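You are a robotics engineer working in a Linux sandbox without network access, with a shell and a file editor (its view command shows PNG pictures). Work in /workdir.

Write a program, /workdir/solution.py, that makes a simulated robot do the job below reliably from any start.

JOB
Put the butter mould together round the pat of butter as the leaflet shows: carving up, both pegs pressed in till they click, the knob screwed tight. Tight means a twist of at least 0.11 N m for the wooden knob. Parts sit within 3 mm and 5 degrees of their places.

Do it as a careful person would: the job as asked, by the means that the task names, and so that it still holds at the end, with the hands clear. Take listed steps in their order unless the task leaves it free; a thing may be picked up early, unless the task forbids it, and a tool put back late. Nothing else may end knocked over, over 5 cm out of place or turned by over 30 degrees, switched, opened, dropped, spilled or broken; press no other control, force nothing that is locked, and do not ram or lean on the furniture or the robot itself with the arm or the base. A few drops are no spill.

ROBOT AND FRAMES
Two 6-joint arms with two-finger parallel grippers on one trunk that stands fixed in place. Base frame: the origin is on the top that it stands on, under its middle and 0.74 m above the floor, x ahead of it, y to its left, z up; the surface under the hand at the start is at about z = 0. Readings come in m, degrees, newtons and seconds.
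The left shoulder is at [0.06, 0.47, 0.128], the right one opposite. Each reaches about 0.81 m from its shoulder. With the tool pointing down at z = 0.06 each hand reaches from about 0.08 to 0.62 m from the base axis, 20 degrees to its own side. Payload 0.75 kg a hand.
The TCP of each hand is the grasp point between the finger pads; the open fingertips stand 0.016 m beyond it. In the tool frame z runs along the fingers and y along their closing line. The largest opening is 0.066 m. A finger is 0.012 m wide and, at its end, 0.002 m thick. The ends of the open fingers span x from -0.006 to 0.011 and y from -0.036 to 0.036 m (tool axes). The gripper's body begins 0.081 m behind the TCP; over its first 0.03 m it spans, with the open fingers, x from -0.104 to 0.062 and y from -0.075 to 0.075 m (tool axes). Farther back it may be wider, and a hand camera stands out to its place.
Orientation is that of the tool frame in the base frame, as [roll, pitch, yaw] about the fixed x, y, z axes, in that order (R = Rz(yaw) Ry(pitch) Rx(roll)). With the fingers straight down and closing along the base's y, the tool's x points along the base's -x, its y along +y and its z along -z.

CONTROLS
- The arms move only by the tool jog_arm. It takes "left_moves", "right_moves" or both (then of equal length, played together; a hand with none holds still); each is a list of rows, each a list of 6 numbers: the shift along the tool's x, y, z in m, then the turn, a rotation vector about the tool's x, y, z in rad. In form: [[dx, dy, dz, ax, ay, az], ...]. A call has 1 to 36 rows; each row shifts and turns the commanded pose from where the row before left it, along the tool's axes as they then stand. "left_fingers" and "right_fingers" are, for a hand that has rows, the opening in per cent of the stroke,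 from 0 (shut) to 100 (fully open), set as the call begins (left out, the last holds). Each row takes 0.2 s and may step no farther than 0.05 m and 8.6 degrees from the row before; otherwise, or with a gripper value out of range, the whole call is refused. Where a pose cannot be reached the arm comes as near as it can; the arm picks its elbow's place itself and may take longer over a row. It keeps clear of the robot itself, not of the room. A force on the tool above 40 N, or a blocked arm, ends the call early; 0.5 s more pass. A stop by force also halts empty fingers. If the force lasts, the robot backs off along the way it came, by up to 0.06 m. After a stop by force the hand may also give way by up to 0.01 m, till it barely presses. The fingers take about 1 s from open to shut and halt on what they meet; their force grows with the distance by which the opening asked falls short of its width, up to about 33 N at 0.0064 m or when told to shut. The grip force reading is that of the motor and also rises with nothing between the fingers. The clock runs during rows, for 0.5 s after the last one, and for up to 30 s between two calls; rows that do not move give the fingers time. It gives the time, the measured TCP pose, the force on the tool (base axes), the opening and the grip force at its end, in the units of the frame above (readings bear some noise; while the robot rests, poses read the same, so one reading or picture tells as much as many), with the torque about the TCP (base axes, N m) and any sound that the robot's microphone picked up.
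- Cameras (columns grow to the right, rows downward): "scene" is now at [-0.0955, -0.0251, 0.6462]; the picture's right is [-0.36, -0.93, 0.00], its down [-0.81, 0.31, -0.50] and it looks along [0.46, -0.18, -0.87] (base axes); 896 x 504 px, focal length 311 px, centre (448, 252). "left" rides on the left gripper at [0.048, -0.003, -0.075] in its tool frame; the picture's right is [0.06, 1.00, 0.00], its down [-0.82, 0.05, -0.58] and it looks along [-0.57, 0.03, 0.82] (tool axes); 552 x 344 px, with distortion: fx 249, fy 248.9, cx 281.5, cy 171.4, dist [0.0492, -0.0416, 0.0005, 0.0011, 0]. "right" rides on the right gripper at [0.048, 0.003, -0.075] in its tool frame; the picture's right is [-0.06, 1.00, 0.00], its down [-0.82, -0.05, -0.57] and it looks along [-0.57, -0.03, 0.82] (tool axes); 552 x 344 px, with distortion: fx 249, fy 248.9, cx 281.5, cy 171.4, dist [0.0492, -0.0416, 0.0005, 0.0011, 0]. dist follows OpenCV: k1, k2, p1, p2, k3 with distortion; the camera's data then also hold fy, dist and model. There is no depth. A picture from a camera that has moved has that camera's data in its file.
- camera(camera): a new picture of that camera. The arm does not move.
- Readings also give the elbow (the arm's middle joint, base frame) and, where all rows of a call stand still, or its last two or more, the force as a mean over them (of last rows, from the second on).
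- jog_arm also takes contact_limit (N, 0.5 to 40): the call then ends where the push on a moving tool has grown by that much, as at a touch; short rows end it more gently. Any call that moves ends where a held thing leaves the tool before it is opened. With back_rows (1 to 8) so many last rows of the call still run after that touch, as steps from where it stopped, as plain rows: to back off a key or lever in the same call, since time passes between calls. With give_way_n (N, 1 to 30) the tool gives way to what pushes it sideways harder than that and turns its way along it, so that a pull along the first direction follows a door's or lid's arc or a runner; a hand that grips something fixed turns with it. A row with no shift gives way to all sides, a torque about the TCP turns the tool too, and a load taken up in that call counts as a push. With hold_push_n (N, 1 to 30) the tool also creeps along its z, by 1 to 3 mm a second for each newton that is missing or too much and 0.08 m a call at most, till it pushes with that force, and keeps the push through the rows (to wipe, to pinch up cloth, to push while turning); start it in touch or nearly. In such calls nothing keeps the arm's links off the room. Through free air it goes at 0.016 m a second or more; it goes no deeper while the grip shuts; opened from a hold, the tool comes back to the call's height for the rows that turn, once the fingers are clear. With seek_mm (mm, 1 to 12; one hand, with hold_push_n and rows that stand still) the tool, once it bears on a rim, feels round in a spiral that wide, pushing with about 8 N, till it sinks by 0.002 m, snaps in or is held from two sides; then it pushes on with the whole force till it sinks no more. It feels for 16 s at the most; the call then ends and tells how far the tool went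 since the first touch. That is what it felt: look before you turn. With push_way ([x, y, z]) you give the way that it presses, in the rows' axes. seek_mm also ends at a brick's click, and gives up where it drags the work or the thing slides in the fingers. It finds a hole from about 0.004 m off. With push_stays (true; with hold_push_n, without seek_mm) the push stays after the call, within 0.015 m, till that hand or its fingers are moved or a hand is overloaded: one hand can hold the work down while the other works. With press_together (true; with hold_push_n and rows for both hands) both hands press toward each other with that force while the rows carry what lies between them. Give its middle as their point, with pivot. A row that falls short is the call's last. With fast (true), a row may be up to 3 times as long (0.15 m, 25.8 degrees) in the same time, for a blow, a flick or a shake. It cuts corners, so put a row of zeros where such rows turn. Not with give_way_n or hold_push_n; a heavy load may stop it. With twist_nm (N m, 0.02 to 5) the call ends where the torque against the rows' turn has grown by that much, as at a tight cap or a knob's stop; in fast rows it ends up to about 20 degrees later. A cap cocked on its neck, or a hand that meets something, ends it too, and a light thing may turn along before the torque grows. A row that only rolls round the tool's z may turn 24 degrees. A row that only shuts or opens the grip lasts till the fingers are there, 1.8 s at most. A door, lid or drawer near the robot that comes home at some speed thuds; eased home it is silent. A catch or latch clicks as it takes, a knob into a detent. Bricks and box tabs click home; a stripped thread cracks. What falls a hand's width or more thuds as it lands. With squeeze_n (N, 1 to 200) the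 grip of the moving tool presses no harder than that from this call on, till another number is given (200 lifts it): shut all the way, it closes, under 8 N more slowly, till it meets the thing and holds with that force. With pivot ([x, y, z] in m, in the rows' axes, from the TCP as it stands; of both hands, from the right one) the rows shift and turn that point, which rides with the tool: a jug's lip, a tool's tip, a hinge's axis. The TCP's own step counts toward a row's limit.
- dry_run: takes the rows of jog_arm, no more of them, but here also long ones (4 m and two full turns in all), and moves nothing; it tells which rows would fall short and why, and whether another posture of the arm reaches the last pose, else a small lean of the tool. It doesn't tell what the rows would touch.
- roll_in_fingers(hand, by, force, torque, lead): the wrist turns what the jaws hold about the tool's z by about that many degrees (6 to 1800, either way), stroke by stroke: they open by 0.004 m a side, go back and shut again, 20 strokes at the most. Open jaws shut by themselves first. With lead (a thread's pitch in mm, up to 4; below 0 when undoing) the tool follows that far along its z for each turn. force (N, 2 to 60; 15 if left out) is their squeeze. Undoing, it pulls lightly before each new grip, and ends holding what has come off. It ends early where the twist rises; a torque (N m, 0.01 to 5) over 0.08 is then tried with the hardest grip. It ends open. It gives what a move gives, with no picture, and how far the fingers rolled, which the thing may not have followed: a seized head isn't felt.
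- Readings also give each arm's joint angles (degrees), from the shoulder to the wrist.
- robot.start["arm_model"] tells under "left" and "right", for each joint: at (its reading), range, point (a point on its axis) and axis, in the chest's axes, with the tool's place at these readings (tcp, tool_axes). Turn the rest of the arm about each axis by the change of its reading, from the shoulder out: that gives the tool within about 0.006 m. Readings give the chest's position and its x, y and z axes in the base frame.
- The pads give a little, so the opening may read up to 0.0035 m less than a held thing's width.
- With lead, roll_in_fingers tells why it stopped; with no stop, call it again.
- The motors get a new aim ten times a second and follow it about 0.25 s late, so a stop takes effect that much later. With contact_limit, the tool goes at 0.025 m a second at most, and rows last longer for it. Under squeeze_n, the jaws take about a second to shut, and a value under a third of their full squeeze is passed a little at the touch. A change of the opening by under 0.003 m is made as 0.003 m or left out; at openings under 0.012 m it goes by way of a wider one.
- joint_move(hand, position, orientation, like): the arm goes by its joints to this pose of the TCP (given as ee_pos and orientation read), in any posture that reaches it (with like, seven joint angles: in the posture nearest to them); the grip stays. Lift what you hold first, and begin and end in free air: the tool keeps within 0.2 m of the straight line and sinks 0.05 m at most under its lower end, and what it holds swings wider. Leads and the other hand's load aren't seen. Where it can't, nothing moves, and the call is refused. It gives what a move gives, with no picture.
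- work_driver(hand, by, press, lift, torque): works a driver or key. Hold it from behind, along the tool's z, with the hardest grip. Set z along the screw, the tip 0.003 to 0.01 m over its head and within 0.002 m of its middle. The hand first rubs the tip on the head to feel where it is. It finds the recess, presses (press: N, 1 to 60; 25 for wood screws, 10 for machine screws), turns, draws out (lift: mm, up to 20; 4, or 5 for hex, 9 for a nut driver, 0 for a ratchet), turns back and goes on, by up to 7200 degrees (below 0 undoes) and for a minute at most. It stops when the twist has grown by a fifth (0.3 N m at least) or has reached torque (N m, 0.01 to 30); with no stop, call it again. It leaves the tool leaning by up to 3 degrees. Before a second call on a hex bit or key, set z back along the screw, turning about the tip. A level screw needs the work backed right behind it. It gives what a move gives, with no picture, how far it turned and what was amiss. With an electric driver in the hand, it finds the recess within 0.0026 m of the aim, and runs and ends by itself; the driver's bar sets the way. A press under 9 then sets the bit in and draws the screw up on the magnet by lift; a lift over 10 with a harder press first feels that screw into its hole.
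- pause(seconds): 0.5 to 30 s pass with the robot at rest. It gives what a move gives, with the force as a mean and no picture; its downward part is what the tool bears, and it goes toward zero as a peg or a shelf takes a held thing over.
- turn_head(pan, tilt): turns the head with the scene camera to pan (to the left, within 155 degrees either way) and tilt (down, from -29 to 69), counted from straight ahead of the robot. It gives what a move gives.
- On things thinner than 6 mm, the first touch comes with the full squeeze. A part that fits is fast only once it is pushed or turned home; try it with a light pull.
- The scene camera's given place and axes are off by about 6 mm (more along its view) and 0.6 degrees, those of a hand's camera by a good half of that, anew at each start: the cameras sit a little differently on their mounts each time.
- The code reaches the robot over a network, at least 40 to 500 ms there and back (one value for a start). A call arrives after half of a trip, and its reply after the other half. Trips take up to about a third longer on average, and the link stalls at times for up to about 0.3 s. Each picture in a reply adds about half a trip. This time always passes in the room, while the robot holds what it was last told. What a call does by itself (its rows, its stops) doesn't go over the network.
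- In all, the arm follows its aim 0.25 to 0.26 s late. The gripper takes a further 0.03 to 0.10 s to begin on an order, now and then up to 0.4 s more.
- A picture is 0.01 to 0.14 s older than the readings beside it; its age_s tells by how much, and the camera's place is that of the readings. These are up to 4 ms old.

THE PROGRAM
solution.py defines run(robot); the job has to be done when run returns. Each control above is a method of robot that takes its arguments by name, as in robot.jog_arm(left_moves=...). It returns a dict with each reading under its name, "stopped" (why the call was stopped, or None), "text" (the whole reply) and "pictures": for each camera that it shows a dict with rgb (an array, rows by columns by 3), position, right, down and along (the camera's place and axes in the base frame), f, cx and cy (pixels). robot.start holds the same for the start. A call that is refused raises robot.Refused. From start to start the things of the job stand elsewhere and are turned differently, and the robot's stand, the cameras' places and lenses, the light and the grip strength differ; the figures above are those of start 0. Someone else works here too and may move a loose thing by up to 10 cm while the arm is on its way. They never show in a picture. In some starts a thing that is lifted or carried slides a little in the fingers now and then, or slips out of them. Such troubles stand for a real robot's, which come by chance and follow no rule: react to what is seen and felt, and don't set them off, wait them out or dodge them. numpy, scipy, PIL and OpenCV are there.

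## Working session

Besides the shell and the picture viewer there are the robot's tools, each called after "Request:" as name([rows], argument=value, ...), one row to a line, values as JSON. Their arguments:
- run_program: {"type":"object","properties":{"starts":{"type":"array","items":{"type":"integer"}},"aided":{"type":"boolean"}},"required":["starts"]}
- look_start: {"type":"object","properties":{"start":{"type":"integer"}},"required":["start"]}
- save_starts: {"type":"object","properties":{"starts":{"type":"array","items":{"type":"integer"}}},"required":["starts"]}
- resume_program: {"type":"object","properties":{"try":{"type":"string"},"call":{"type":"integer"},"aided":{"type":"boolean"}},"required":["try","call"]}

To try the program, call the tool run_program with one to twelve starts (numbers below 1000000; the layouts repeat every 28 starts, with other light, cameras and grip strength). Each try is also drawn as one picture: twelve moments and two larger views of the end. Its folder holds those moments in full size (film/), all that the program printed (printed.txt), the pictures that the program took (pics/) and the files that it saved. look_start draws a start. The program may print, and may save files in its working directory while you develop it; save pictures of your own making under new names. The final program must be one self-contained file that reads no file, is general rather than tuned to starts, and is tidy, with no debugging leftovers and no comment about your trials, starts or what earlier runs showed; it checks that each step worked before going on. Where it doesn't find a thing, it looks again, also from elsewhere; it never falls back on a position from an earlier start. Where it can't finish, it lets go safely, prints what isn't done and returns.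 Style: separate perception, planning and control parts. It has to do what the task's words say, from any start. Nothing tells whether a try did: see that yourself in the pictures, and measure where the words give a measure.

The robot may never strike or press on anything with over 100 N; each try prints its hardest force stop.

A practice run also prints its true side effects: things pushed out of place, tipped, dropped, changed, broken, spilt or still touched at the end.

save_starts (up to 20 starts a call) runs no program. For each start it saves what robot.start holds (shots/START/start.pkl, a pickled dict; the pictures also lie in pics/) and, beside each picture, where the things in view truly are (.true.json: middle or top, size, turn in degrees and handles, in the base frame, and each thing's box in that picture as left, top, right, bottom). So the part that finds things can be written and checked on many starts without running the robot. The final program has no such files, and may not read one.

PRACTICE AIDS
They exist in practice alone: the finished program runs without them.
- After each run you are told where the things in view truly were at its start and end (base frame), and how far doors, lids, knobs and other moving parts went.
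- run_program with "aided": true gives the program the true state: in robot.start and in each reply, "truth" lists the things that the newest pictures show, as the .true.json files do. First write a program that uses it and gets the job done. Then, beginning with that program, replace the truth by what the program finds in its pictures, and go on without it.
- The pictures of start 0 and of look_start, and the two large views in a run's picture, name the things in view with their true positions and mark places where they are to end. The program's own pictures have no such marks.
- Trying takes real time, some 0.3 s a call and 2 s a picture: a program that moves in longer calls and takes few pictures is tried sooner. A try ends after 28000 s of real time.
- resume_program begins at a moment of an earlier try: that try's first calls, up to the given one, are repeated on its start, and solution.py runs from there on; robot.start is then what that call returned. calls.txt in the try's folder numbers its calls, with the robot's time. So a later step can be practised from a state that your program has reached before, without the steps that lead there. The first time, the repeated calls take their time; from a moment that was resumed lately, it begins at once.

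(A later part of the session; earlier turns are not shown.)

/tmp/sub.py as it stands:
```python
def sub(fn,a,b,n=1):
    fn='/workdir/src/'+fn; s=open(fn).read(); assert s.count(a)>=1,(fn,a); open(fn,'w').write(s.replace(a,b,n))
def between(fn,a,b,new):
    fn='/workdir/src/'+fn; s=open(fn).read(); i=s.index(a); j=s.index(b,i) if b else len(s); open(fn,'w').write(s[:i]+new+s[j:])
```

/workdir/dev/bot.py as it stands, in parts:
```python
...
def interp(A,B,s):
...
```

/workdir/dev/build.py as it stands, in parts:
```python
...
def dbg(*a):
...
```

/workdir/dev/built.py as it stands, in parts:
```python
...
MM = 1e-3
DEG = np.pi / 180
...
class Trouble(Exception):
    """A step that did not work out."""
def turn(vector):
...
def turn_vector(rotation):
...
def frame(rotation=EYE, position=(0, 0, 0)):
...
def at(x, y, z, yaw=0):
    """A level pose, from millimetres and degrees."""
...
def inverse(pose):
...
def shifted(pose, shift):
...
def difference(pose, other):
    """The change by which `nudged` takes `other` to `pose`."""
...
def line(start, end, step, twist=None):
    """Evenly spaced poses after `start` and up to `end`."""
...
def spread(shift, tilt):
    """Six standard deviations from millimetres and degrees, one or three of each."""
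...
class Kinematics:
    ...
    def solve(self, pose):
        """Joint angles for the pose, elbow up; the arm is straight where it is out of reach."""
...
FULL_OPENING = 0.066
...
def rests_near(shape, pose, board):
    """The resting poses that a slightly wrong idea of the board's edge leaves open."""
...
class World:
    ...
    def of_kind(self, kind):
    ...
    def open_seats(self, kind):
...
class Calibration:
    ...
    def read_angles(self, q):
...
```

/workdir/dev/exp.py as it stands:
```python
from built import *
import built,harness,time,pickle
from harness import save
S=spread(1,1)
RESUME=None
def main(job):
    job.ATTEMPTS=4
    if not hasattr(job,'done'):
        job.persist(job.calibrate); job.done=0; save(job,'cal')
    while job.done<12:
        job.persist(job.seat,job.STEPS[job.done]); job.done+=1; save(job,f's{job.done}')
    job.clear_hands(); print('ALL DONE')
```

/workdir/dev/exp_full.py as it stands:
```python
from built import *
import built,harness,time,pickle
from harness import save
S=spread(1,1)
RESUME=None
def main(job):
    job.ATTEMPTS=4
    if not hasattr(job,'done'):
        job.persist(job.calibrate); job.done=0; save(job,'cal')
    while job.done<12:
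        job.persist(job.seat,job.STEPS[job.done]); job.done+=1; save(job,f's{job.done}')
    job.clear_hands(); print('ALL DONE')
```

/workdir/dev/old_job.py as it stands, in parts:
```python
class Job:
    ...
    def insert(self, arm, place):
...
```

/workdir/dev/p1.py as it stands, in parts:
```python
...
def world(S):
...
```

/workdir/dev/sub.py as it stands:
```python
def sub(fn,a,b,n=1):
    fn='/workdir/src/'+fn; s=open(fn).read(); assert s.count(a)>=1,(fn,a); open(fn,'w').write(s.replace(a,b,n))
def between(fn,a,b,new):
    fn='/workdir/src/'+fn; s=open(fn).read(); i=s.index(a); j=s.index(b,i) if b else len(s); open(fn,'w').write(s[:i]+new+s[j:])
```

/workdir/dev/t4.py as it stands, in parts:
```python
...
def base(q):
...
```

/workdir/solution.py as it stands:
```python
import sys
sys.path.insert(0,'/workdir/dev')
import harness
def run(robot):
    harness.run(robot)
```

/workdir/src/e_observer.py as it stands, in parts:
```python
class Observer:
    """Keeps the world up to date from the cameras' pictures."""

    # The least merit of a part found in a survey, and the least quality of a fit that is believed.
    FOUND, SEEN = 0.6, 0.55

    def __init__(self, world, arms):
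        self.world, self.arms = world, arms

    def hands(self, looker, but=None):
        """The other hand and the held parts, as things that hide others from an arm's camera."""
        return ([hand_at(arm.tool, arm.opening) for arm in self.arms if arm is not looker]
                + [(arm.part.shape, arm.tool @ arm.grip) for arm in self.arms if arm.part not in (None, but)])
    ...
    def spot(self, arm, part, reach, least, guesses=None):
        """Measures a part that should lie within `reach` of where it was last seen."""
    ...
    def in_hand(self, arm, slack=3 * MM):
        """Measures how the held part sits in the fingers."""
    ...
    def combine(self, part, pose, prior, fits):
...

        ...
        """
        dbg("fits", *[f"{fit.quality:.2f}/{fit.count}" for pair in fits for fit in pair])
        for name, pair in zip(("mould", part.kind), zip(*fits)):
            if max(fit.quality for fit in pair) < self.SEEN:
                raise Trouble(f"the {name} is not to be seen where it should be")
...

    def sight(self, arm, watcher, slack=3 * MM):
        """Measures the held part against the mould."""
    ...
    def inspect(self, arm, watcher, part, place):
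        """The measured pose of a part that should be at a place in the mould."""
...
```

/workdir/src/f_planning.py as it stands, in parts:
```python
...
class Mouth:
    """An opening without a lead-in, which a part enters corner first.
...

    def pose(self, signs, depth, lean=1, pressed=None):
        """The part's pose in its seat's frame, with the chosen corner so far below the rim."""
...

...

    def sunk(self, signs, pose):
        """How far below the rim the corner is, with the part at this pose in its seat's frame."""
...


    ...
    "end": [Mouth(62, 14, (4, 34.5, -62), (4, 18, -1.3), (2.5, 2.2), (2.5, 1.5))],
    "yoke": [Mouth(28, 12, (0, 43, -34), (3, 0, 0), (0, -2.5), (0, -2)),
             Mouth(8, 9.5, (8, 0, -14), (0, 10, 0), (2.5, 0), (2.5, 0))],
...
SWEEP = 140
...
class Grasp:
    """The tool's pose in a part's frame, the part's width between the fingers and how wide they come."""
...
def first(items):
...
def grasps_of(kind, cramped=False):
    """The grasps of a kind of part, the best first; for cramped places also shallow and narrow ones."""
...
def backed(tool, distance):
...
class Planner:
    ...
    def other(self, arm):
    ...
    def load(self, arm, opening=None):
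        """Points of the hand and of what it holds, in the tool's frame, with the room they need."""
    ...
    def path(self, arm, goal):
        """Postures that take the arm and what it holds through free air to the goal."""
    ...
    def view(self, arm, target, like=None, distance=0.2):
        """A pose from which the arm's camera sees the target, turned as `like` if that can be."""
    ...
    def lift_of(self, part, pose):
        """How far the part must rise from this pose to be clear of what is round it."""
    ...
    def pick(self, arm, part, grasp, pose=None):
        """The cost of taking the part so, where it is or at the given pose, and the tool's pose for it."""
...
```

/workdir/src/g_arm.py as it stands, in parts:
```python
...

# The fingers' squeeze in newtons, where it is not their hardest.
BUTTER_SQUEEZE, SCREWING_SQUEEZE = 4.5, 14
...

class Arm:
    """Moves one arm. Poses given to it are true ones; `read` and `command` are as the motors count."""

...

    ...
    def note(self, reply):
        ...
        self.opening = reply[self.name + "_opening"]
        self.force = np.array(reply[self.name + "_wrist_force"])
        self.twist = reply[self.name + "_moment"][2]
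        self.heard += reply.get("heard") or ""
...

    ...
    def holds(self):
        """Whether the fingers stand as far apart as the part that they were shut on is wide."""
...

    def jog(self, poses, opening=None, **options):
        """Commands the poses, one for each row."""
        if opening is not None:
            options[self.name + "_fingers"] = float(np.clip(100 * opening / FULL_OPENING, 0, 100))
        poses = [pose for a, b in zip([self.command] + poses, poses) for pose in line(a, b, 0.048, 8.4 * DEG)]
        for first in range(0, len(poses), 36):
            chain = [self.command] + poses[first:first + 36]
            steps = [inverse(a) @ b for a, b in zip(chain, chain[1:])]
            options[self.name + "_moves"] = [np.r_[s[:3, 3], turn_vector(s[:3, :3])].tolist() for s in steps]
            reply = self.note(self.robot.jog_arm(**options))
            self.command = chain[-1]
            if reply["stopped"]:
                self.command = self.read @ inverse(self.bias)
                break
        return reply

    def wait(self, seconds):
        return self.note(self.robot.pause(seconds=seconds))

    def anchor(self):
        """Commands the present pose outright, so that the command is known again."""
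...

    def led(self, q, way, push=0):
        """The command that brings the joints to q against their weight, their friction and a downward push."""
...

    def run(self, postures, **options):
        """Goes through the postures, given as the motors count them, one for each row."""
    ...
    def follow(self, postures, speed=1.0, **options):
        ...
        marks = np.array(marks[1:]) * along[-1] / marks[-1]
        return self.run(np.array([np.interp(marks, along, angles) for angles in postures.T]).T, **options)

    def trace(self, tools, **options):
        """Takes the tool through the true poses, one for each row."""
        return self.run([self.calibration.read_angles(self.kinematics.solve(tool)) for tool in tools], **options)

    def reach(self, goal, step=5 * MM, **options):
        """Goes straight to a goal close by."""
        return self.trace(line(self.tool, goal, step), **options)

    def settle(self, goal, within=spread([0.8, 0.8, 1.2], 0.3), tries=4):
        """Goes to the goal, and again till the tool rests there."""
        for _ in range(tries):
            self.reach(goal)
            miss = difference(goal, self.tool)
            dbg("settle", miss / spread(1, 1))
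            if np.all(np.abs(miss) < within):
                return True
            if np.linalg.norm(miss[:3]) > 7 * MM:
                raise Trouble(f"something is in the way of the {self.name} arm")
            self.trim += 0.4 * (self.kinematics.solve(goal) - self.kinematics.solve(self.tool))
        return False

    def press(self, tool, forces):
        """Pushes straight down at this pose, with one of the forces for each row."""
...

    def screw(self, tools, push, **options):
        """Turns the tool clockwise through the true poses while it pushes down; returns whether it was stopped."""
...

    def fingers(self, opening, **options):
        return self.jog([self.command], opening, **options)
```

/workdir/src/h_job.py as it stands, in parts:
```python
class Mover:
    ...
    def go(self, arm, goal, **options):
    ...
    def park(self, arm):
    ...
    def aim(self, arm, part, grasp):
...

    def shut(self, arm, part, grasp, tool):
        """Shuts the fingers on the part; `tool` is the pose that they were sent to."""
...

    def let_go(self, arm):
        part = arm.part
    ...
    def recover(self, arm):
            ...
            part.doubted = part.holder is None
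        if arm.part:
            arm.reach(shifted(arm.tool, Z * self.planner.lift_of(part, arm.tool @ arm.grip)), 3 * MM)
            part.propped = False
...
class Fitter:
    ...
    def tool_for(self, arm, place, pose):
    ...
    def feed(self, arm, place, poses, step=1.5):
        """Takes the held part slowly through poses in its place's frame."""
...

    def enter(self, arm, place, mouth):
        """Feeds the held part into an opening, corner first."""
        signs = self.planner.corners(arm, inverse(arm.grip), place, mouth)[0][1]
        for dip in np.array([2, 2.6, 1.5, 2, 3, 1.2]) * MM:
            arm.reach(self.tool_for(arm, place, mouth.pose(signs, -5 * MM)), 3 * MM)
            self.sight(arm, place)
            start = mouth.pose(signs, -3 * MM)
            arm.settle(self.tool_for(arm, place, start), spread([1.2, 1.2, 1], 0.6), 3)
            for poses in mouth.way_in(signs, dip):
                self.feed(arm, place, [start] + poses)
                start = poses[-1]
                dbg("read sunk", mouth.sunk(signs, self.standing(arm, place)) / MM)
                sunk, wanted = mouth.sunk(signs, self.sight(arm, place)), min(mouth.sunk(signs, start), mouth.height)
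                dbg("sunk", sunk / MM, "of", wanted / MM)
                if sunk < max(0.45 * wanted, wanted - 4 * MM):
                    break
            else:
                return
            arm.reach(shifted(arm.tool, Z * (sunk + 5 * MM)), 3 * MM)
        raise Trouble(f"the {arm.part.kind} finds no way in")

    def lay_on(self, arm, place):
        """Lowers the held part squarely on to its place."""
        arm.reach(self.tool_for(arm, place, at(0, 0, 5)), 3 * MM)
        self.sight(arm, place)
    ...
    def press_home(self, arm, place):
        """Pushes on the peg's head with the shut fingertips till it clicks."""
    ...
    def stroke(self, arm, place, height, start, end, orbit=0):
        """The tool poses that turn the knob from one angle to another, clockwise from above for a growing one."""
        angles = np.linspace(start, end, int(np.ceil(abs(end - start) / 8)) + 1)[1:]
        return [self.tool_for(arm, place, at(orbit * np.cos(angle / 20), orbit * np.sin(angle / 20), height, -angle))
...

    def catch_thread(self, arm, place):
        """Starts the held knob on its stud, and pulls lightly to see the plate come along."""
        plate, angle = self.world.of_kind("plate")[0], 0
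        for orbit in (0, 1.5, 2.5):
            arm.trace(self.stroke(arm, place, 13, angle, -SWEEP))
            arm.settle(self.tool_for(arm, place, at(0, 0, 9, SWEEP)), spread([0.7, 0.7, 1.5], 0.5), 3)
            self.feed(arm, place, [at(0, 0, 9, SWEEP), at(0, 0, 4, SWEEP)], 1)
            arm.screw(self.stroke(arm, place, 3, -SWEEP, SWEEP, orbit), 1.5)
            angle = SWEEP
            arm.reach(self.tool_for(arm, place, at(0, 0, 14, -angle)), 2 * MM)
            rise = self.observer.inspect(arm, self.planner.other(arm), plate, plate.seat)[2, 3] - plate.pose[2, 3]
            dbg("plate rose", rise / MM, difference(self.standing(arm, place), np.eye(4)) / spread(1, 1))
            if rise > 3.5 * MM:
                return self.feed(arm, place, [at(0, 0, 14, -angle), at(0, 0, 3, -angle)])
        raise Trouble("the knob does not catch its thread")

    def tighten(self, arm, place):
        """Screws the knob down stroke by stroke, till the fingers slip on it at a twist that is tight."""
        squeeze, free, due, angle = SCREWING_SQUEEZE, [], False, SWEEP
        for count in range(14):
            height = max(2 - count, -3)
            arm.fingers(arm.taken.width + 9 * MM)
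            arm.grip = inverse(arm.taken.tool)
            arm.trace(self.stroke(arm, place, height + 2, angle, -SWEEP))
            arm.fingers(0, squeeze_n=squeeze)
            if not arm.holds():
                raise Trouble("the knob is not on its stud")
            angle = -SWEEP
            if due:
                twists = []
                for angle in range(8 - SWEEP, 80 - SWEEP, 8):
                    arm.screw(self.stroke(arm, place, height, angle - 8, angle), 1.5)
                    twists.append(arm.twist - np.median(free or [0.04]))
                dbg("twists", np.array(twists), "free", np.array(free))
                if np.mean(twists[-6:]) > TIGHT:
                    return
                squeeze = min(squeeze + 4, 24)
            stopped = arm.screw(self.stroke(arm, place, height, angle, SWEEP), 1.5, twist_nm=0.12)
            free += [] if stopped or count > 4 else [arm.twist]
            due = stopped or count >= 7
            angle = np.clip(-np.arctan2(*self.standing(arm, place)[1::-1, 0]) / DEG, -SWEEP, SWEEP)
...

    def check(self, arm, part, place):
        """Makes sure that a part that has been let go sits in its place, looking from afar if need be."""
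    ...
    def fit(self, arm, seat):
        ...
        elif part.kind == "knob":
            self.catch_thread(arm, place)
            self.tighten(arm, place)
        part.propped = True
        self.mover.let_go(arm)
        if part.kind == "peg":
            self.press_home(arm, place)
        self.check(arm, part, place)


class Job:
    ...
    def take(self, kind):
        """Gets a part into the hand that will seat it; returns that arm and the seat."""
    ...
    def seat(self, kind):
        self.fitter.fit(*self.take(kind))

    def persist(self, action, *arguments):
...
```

```bash
cd /workdir; cp -r src /tmp/src_048; cat > /tmp/e.py <<'EOF'
exec(open('/workdir/dev/sub.py').read())
between('g_arm.py','# The fingers\' squeeze','class Arm:','''# The fingers' squeeze in newtons: on butter, on the knob, and their hardest.
BUTTER_SQUEEZE, SCREWING_SQUEEZE, FULL_SQUEEZE = 4.5, 22, 200

# The twist in newton metres at which the knob is seated, and that which it must have taken, with a margin.
SNUG, TIGHT = 0.12, 0.15


''')
sub('g_arm.py','''        self.force = np.array(reply[self.name + "_wrist_force"])
''','''        self.angles = reply[self.name + "_joint angles"]
        self.force = np.array(reply[self.name + "_wrist_force"])
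''')
between('g_arm.py','    def jog(','    def wait(','''    def jog(self, poses, opening=None, **options):
        """Commands the poses, one for each row. The robot sums up the rows, each taken to four decimals."""
        if opening is not None:
            options[self.name + "_fingers"] = float(np.clip(100 * opening / FULL_OPENING, 0, 100))
        poses = [pose for a, b in zip([self.command] + poses, poses) for pose in line(a, b, 0.048, 8.4 * DEG)]
        for start in range(0, len(poses), 36):
            command, rows = self.command, []
            for pose in poses[start:start + 36]:
                step = inverse(command) @ pose
                rows.append(np.r_[step[:3, 3], turn_vector(step[:3, :3])].round(4).tolist())
                command = command @ frame(turn(rows[-1][3:]), rows[-1][:3])
            reply = self.note(self.robot.jog_arm(**{self.name + "_moves": rows}, **options))
            self.command = command
            if reply["stopped"]:
                self.anchor()
                break
        return reply

''')
between('g_arm.py','    def anchor(','    def led(','''    def anchor(self, command=None):
        """Commands a pose outright, by default the present one, so that the command is known again."""
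        self.command = self.led(self.kinematics.solve(self.read), 0) if command is None else command
        orientation = Rotation.from_matrix(self.command[:3, :3]).as_euler("xyz", degrees=True)
        try:
            self.note(self.robot.joint_move(hand=self.name, position=self.command[:3, 3].tolist(),
                                            orientation=orientation.tolist(), like=list(self.angles)))
        except self.robot.Refused as refusal:
            dbg("EVENT anchor refused", refusal)
            self.command = self.read @ inverse(self.bias) if command is None else command

''')
sub('g_arm.py','''        if reply["stopped"]:
            self.anchor()
            raise Trouble(f"the {self.name} arm was stopped: {reply['stopped']}")
        return reply
''','''        if reply["stopped"]:
            raise Trouble(f"the {self.name} arm was stopped: {reply['stopped']}")
''')
sub('g_arm.py','''        return self.run(np.array([np.interp(marks, along, angles) for angles in postures.T]).T, **options)
''','''        self.trim = np.zeros(6)
        self.run(np.array([np.interp(marks, along, angles) for angles in postures.T]).T, **options)
        before = self.read
        self.anchor(self.command)
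        dbg("anchored", difference(self.read, before) / spread(1, 1), difference(self.read, poses[-1]) / spread(1, 1))
''')
sub('g_arm.py','        return self.run([self.calibration','        self.run([self.calibration')
sub('g_arm.py','        return self.trace(line(','        self.trace(line(')
between('g_arm.py','    def settle(','    def press(','''    def settle(self, goal, within=spread([0.8, 0.8, 1.2], 0.3), tries=4):
        """Goes to the goal, and again till the tool rests there."""
        for count in range(tries):
            self.reach(goal)
            miss = difference(goal, self.tool)
            dbg("settle", miss / spread(1, 1))
            if np.all(np.abs(miss) < within):
                return
            if np.linalg.norm(miss[:3]) > (7 if count else 12) * MM:
                raise Trouble(f"something is in the way of the {self.name} arm")
            self.trim += 0.4 * (self.kinematics.solve(goal) - self.kinematics.solve(self.tool))

''')
between('g_arm.py','    def screw(','    def fingers(','''    def screw(self, tools, push=0, **options):
        """Turns the tool clockwise through the true poses while it pushes down; returns whether a twist stopped it."""
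        postures = [self.calibration.read_angles(self.kinematics.solve(tool)) for tool in tools]
        stopped = self.jog([self.led(q, np.eye(6)[5], push) for q in postures], **options)["stopped"]
        if stopped and "torque" not in stopped:
            raise Trouble(f"the {self.name} arm was stopped: {stopped}")
        return bool(stopped)

''')

# mover
between('h_job.py','    def shut(','    def let_go(','''    def approach(self, arm, part, grasp):
        """Brings the open fingers round a part; returns the pose that they were sent to."""
        self.go(arm, self.planner.view(arm, part.pose[:3, 3], self.aim(arm, part, grasp)), opening=grasp.opening)
        guesses = None if part.propped else rests_near(part.shape, part.pose, self.world.board)
        self.observer.spot(arm, part, 16 * MM, 0.4, guesses)
        self.go(arm, backed(self.aim(arm, part, grasp), 0.035))
        for back in (0.012, 0):
            self.observer.spot(arm, part, 6 * MM, 0.5)
            tool = self.aim(arm, part, grasp)
            arm.settle(backed(tool, back), spread([1, 1, 2] if back else [0.8, 0.8, 1.2], 0.5), 3)
        return tool

    def shut(self, arm, part, grasp, tool, squeeze=FULL_SQUEEZE):
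        """Shuts the fingers on the part; `tool` is the pose that they were sent to."""
        arm.part, arm.grip = part, inverse(arm.tool) @ part.pose
        arm.taken = Grasp(inverse(part.pose) @ tool, grasp.width)
        arm.fingers(0, squeeze_n=BUTTER_SQUEEZE if part.kind == "butter" else squeeze)
        dbg("shut", arm.opening / MM, "miss", difference(inverse(arm.grip), arm.taken.tool) / spread(1, 1))
        if not arm.holds():
            arm.part = None
            arm.fingers(grasp.opening)
            raise Trouble(f"the fingers did not close on the {part.kind} as they should")
        part.holder = arm

    def fetch(self, arm, part, grasp):
        """Takes a part from where it lies and lifts it clear."""
        self.shut(arm, part, grasp, self.approach(arm, part, grasp))
        arm.reach(shifted(arm.tool, Z * (self.planner.lift_of(part, part.pose) + 0.01)))
        part.propped = False
        if not arm.holds():
            raise Trouble(f"the {part.kind} did not stay in the fingers")
        self.observer.in_hand(arm)

''')
sub('h_job.py','''        if arm.part:
            arm.reach(shifted(arm.tool, Z * self.planner.lift_of''','''        if arm.part and part.seat is not None:
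            self.let_go(arm)
        elif arm.part:
            arm.reach(shifted(arm.tool, Z * self.planner.lift_of''')
between('h_job.py','    def enter(','    def lay_on(','''    def enter(self, arm, place, mouth):
        """Feeds the held part into an opening, corner first."""
        signs = self.planner.corners(arm, inverse(arm.grip), place, mouth)[0][1]
        for dip, inset in ((2, 1), (2.4, 1.4), (2.4, 0.7), (3, 1), (1.5, 1.4), (3, 1.8)):
            arm.reach(self.tool_for(arm, place, mouth.pose(signs, -5 * MM, 1, -inset)), 3 * MM)
            self.sight(arm, place)
            for depth, within in ((-3, spread([1.2, 1.2, 1.5], 0.6)), (dip, spread([1.8, 1.8, 0.8], 1))):
                start = mouth.pose(signs, depth * MM, 1, -inset)
                arm.settle(self.tool_for(arm, place, start), within, 3)
            for poses, corners in zip(mouth.way_in(signs, dip * MM), ([signs], mouth.choices)):
                self.feed(arm, place, [start] + poses)
                start, standing = poses[-1], self.sight(arm, place)
                sunk = min(mouth.sunk(corner, standing) for corner in corners)
                wanted = min(mouth.sunk(signs, start), mouth.height)
                dbg("sunk", sunk / MM, "of", wanted / MM)
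                if sunk < max(0.45 * wanted, wanted - 4.5 * MM):
                    break
            else:
                return
            arm.trim = np.zeros(6)
            arm.reach(shifted(arm.tool, Z * (mouth.sunk(signs, standing) + 5 * MM)), 3 * MM)
        raise Trouble(f"the {arm.part.kind} finds no way in")

''')
between('f_planning.py','    def pose(self, signs','    def sunk(','''    def pose(self, signs, depth, lean=1, pressed=-1):
        """The part's pose in its seat's frame, with the chosen corner so far below the rim.

        `pressed` is -1 with the corner at its inset from the walls, and 1 with the corner aimed beyond them.
        """
        corner = self.corner * [*signs, 1]
        rotation = turn(self.lean * [-signs[1], signs[0], signs[0] * signs[1]] * lean)
        aside = pressed * (self.beyond if pressed > 0 else self.inset)
        return frame(rotation, corner + np.r_[aside * signs, self.height - depth] - rotation @ corner)

    def way_in(self, signs, dip):
        """The poses that catch the dipped corner at the walls, and those that then take the part down."""
        caught = min(dip + 3 * MM, 0.7 * self.depth)
        return ([self.pose(signs, dip, 1, 1), self.pose(signs, caught, 0.8, 0.85)],
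                [self.pose(signs, (caught + self.depth) / 2, 0.3, 0.5), self.pose(signs, self.depth, 0, 0)])

''')
sub('f_planning.py','Mouth(28, 12, (0, 43, -34), (3, 0, 0), (0, -2.5), (0, -2))','Mouth(28, 15, (0, 43, -34), (3, 0, 0), (0, -3), (0, -4))')
sub('e_observer.py','''        for name, pair in zip(("mould", part.kind), zip(*fits)):
            if max(fit.quality for fit in pair) < self.SEEN:''','''        for name, pair, least in zip(("mould", part.kind), zip(*fits), (self.GLIMPSED, self.SEEN)):
            if max(fit.quality for fit in pair) < least:''')
sub('e_observer.py','''    # The least merit of a part found in a survey, and the least quality of a fit that is believed.
    FOUND, SEEN = 0.6, 0.55''','''    # The least merit of a part found in a survey; the least quality of a fit that is believed, and of one that
    # only shows its thing to be there.
    FOUND, SEEN, GLIMPSED = 0.6, 0.55, 0.4''')
between('h_job.py','    def catch_thread(','    def check(','''    def catch_thread(self, arm, place):
        """Starts the held knob on its stud, and pulls lightly to see the plate come along."""
        knob, plate, angle = arm.part, self.world.of_kind("plate")[0], 0
        for orbit in (0, 1.5, 2.5):
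            arm.trace(self.stroke(arm, place, 13, angle, -SWEEP))
            arm.settle(self.tool_for(arm, place, at(0, 0, 9, SWEEP)), spread([0.7, 0.7, 1.5], 0.5), 3)
            self.feed(arm, place, [at(0, 0, 9, SWEEP), at(0, 0, 4, SWEEP)], 1)
            arm.screw(self.stroke(arm, place, 3, -SWEEP, SWEEP, orbit), 1.5)
            knob.seat, angle = place, SWEEP
            arm.reach(self.tool_for(arm, place, at(0, 0, 14, -angle)), 2 * MM)
            rise = self.observer.inspect(arm, self.planner.other(arm), plate, plate.seat)[2, 3] - plate.pose[2, 3]
            dbg("plate rose", rise / MM, difference(self.standing(arm, place), np.eye(4)) / spread(1, 1))
            if rise > 3.5 * MM:
                return self.feed(arm, place, [at(0, 0, 14, -angle), at(0, 0, 3, -angle)])
            knob.seat = None
        raise Trouble("the knob does not catch its thread")

    def spin(self, arm, place, height, idle):
        """Turns the knob for one stroke or till it is snug, which it returns; notes the twists of free turning."""
        for angle in range(-SWEEP, SWEEP, SWEEP // 2):
            if arm.screw(self.stroke(arm, place, height, angle, angle + SWEEP // 2), twist_nm=SNUG) or arm.twist > SNUG:
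                return True
            idle.append(arm.twist)
        return False

    def wrench(self, arm, place, height, idle):
        """Turns the snug knob on in small steps, till it has twice taken a tight twist; returns the twists."""
        twists = [0, 0]
        for angle in range(-SWEEP, 48 - SWEEP, 6):
            if sorted(twists)[-2] < TIGHT:
                arm.screw(self.stroke(arm, place, height, angle, angle + 6))
                twists.append(arm.twist - np.median(idle))
        dbg("twists", np.array(twists), "idle", np.array(idle))
        return sorted(twists)

    def tighten(self):
        """Screws the started knob down stroke by stroke, till it is tight."""
        knob, grasp = self.world.of_kind("knob")[0], grasps_of("knob")[0]
        arm = min(self.arms, key=lambda arm: self.planner.pick(arm, knob, grasp)[0])
        self.mover.park(self.planner.other(arm))
        tool = self.mover.approach(arm, knob, grasp)
        place = inverse(self.world.base.pose) @ tool @ inverse(grasp.tool)
        proud = np.clip((place[2, 3] - knob.seat[2, 3]) / MM, 0, 5)
        squeeze, idle, snug = SCREWING_SQUEEZE, [0.04], False
        for count in range(16):
            arm.grip, height = inverse(grasp.tool), -min(0.85 * count, proud)
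            arm.fingers(grasp.width + 9 * MM)
            angle = -np.arctan2(*self.standing(arm, place)[1::-1, 0]) / DEG
            arm.trace(self.stroke(arm, place, height, angle + 1, -SWEEP))
            self.mover.shut(arm, knob, grasp, tool, squeeze)
            arm.grip = inverse(grasp.tool)
            dbg("stroke", count, snug, angle, proud, arm.opening / MM, self.standing(arm, place)[:3, 3] / MM)
            if not snug:
                snug = self.spin(arm, place, height, idle)
                continue
            twists = self.wrench(arm, place, height, idle)
            if twists[-2] >= TIGHT:
                self.mover.let_go(arm)
                return self.check(arm, knob, knob.seat)
            snug = twists[-3] > SNUG / 2
            squeeze = FULL_SQUEEZE if snug else squeeze
        raise Trouble("the knob does not get tight")

''')
sub('h_job.py','''            self.catch_thread(arm, place)
            self.tighten(arm, place)
''','''            self.catch_thread(arm, place)
''')
sub('h_job.py','''            self.press_home(arm, place)
        self.check(arm, part, place)''','''            self.press_home(arm, place)
        if part.kind != "knob":
            self.check(arm, part, place)''')
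sub('h_job.py','''        self.fitter.fit(*self.take(kind))
''','''        if self.world.open_seats(kind):
            self.fitter.fit(*self.take(kind))
        if kind == "knob":
            self.fitter.tighten()
''')
EOF
python /tmp/e.py && python dev/build.py && cp dev/exp_full.py dev/exp.py && python -c "
import sys; sys.path.insert(0,'dev'); import built"; grep -n "joint angles" runs/048_start31/printed.txt | head -1; python - <<'EOF'
import pickle,glob
f=open('/workdir/runs/048_start31/log.pkl','rb'); s=pickle.load(f); print([k for k in s]); print(s['left_joint angles'],type(s['left_joint angles']))
EOF
```

```text
['stopped', 'text', 'clock', 'left_ee_pos', 'left_orientation', 'left_wrist_force', 'left_moment', 'left_opening', 'left_grasp_force', 'left_joint angles', 'left_elbow', 'right_ee_pos', 'right_orientation', 'right_wrist_force', 'right_moment', 'right_opening', 'right_grasp_force', 'right_joint angles', 'right_elbow', 'chest position', 'chest axes', 'head pan, tilt', 'pictures', 'arm_model']
[50.5, 7.9, 0.0, 80.3, 0.0, 92.7, 50.2] <class 'list'>
```

```bash
cd /workdir; cat > /tmp/e.py <<'EOF'
exec(open('/workdir/dev/sub.py').read())
sub('h_job.py','int(np.ceil(abs(end - start) / 8)) + 1)[1:]','int(abs(end - start) / 8) + 2)[1:]')
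sub('h_job.py','angle + 1, -SWEEP','angle, -SWEEP')
EOF
python /tmp/e.py && python dev/build.py; free -m; nproc; df -h /workdir | tail -1; du -sh runs
```

```text
               total        used        free      shared  buff/cache   available
Mem:            3984         350        3463          13         396        3634
Swap:              0           0           0
2
/dev/vda        252G  4.0G   78G   5% /
2.4G	runs
```

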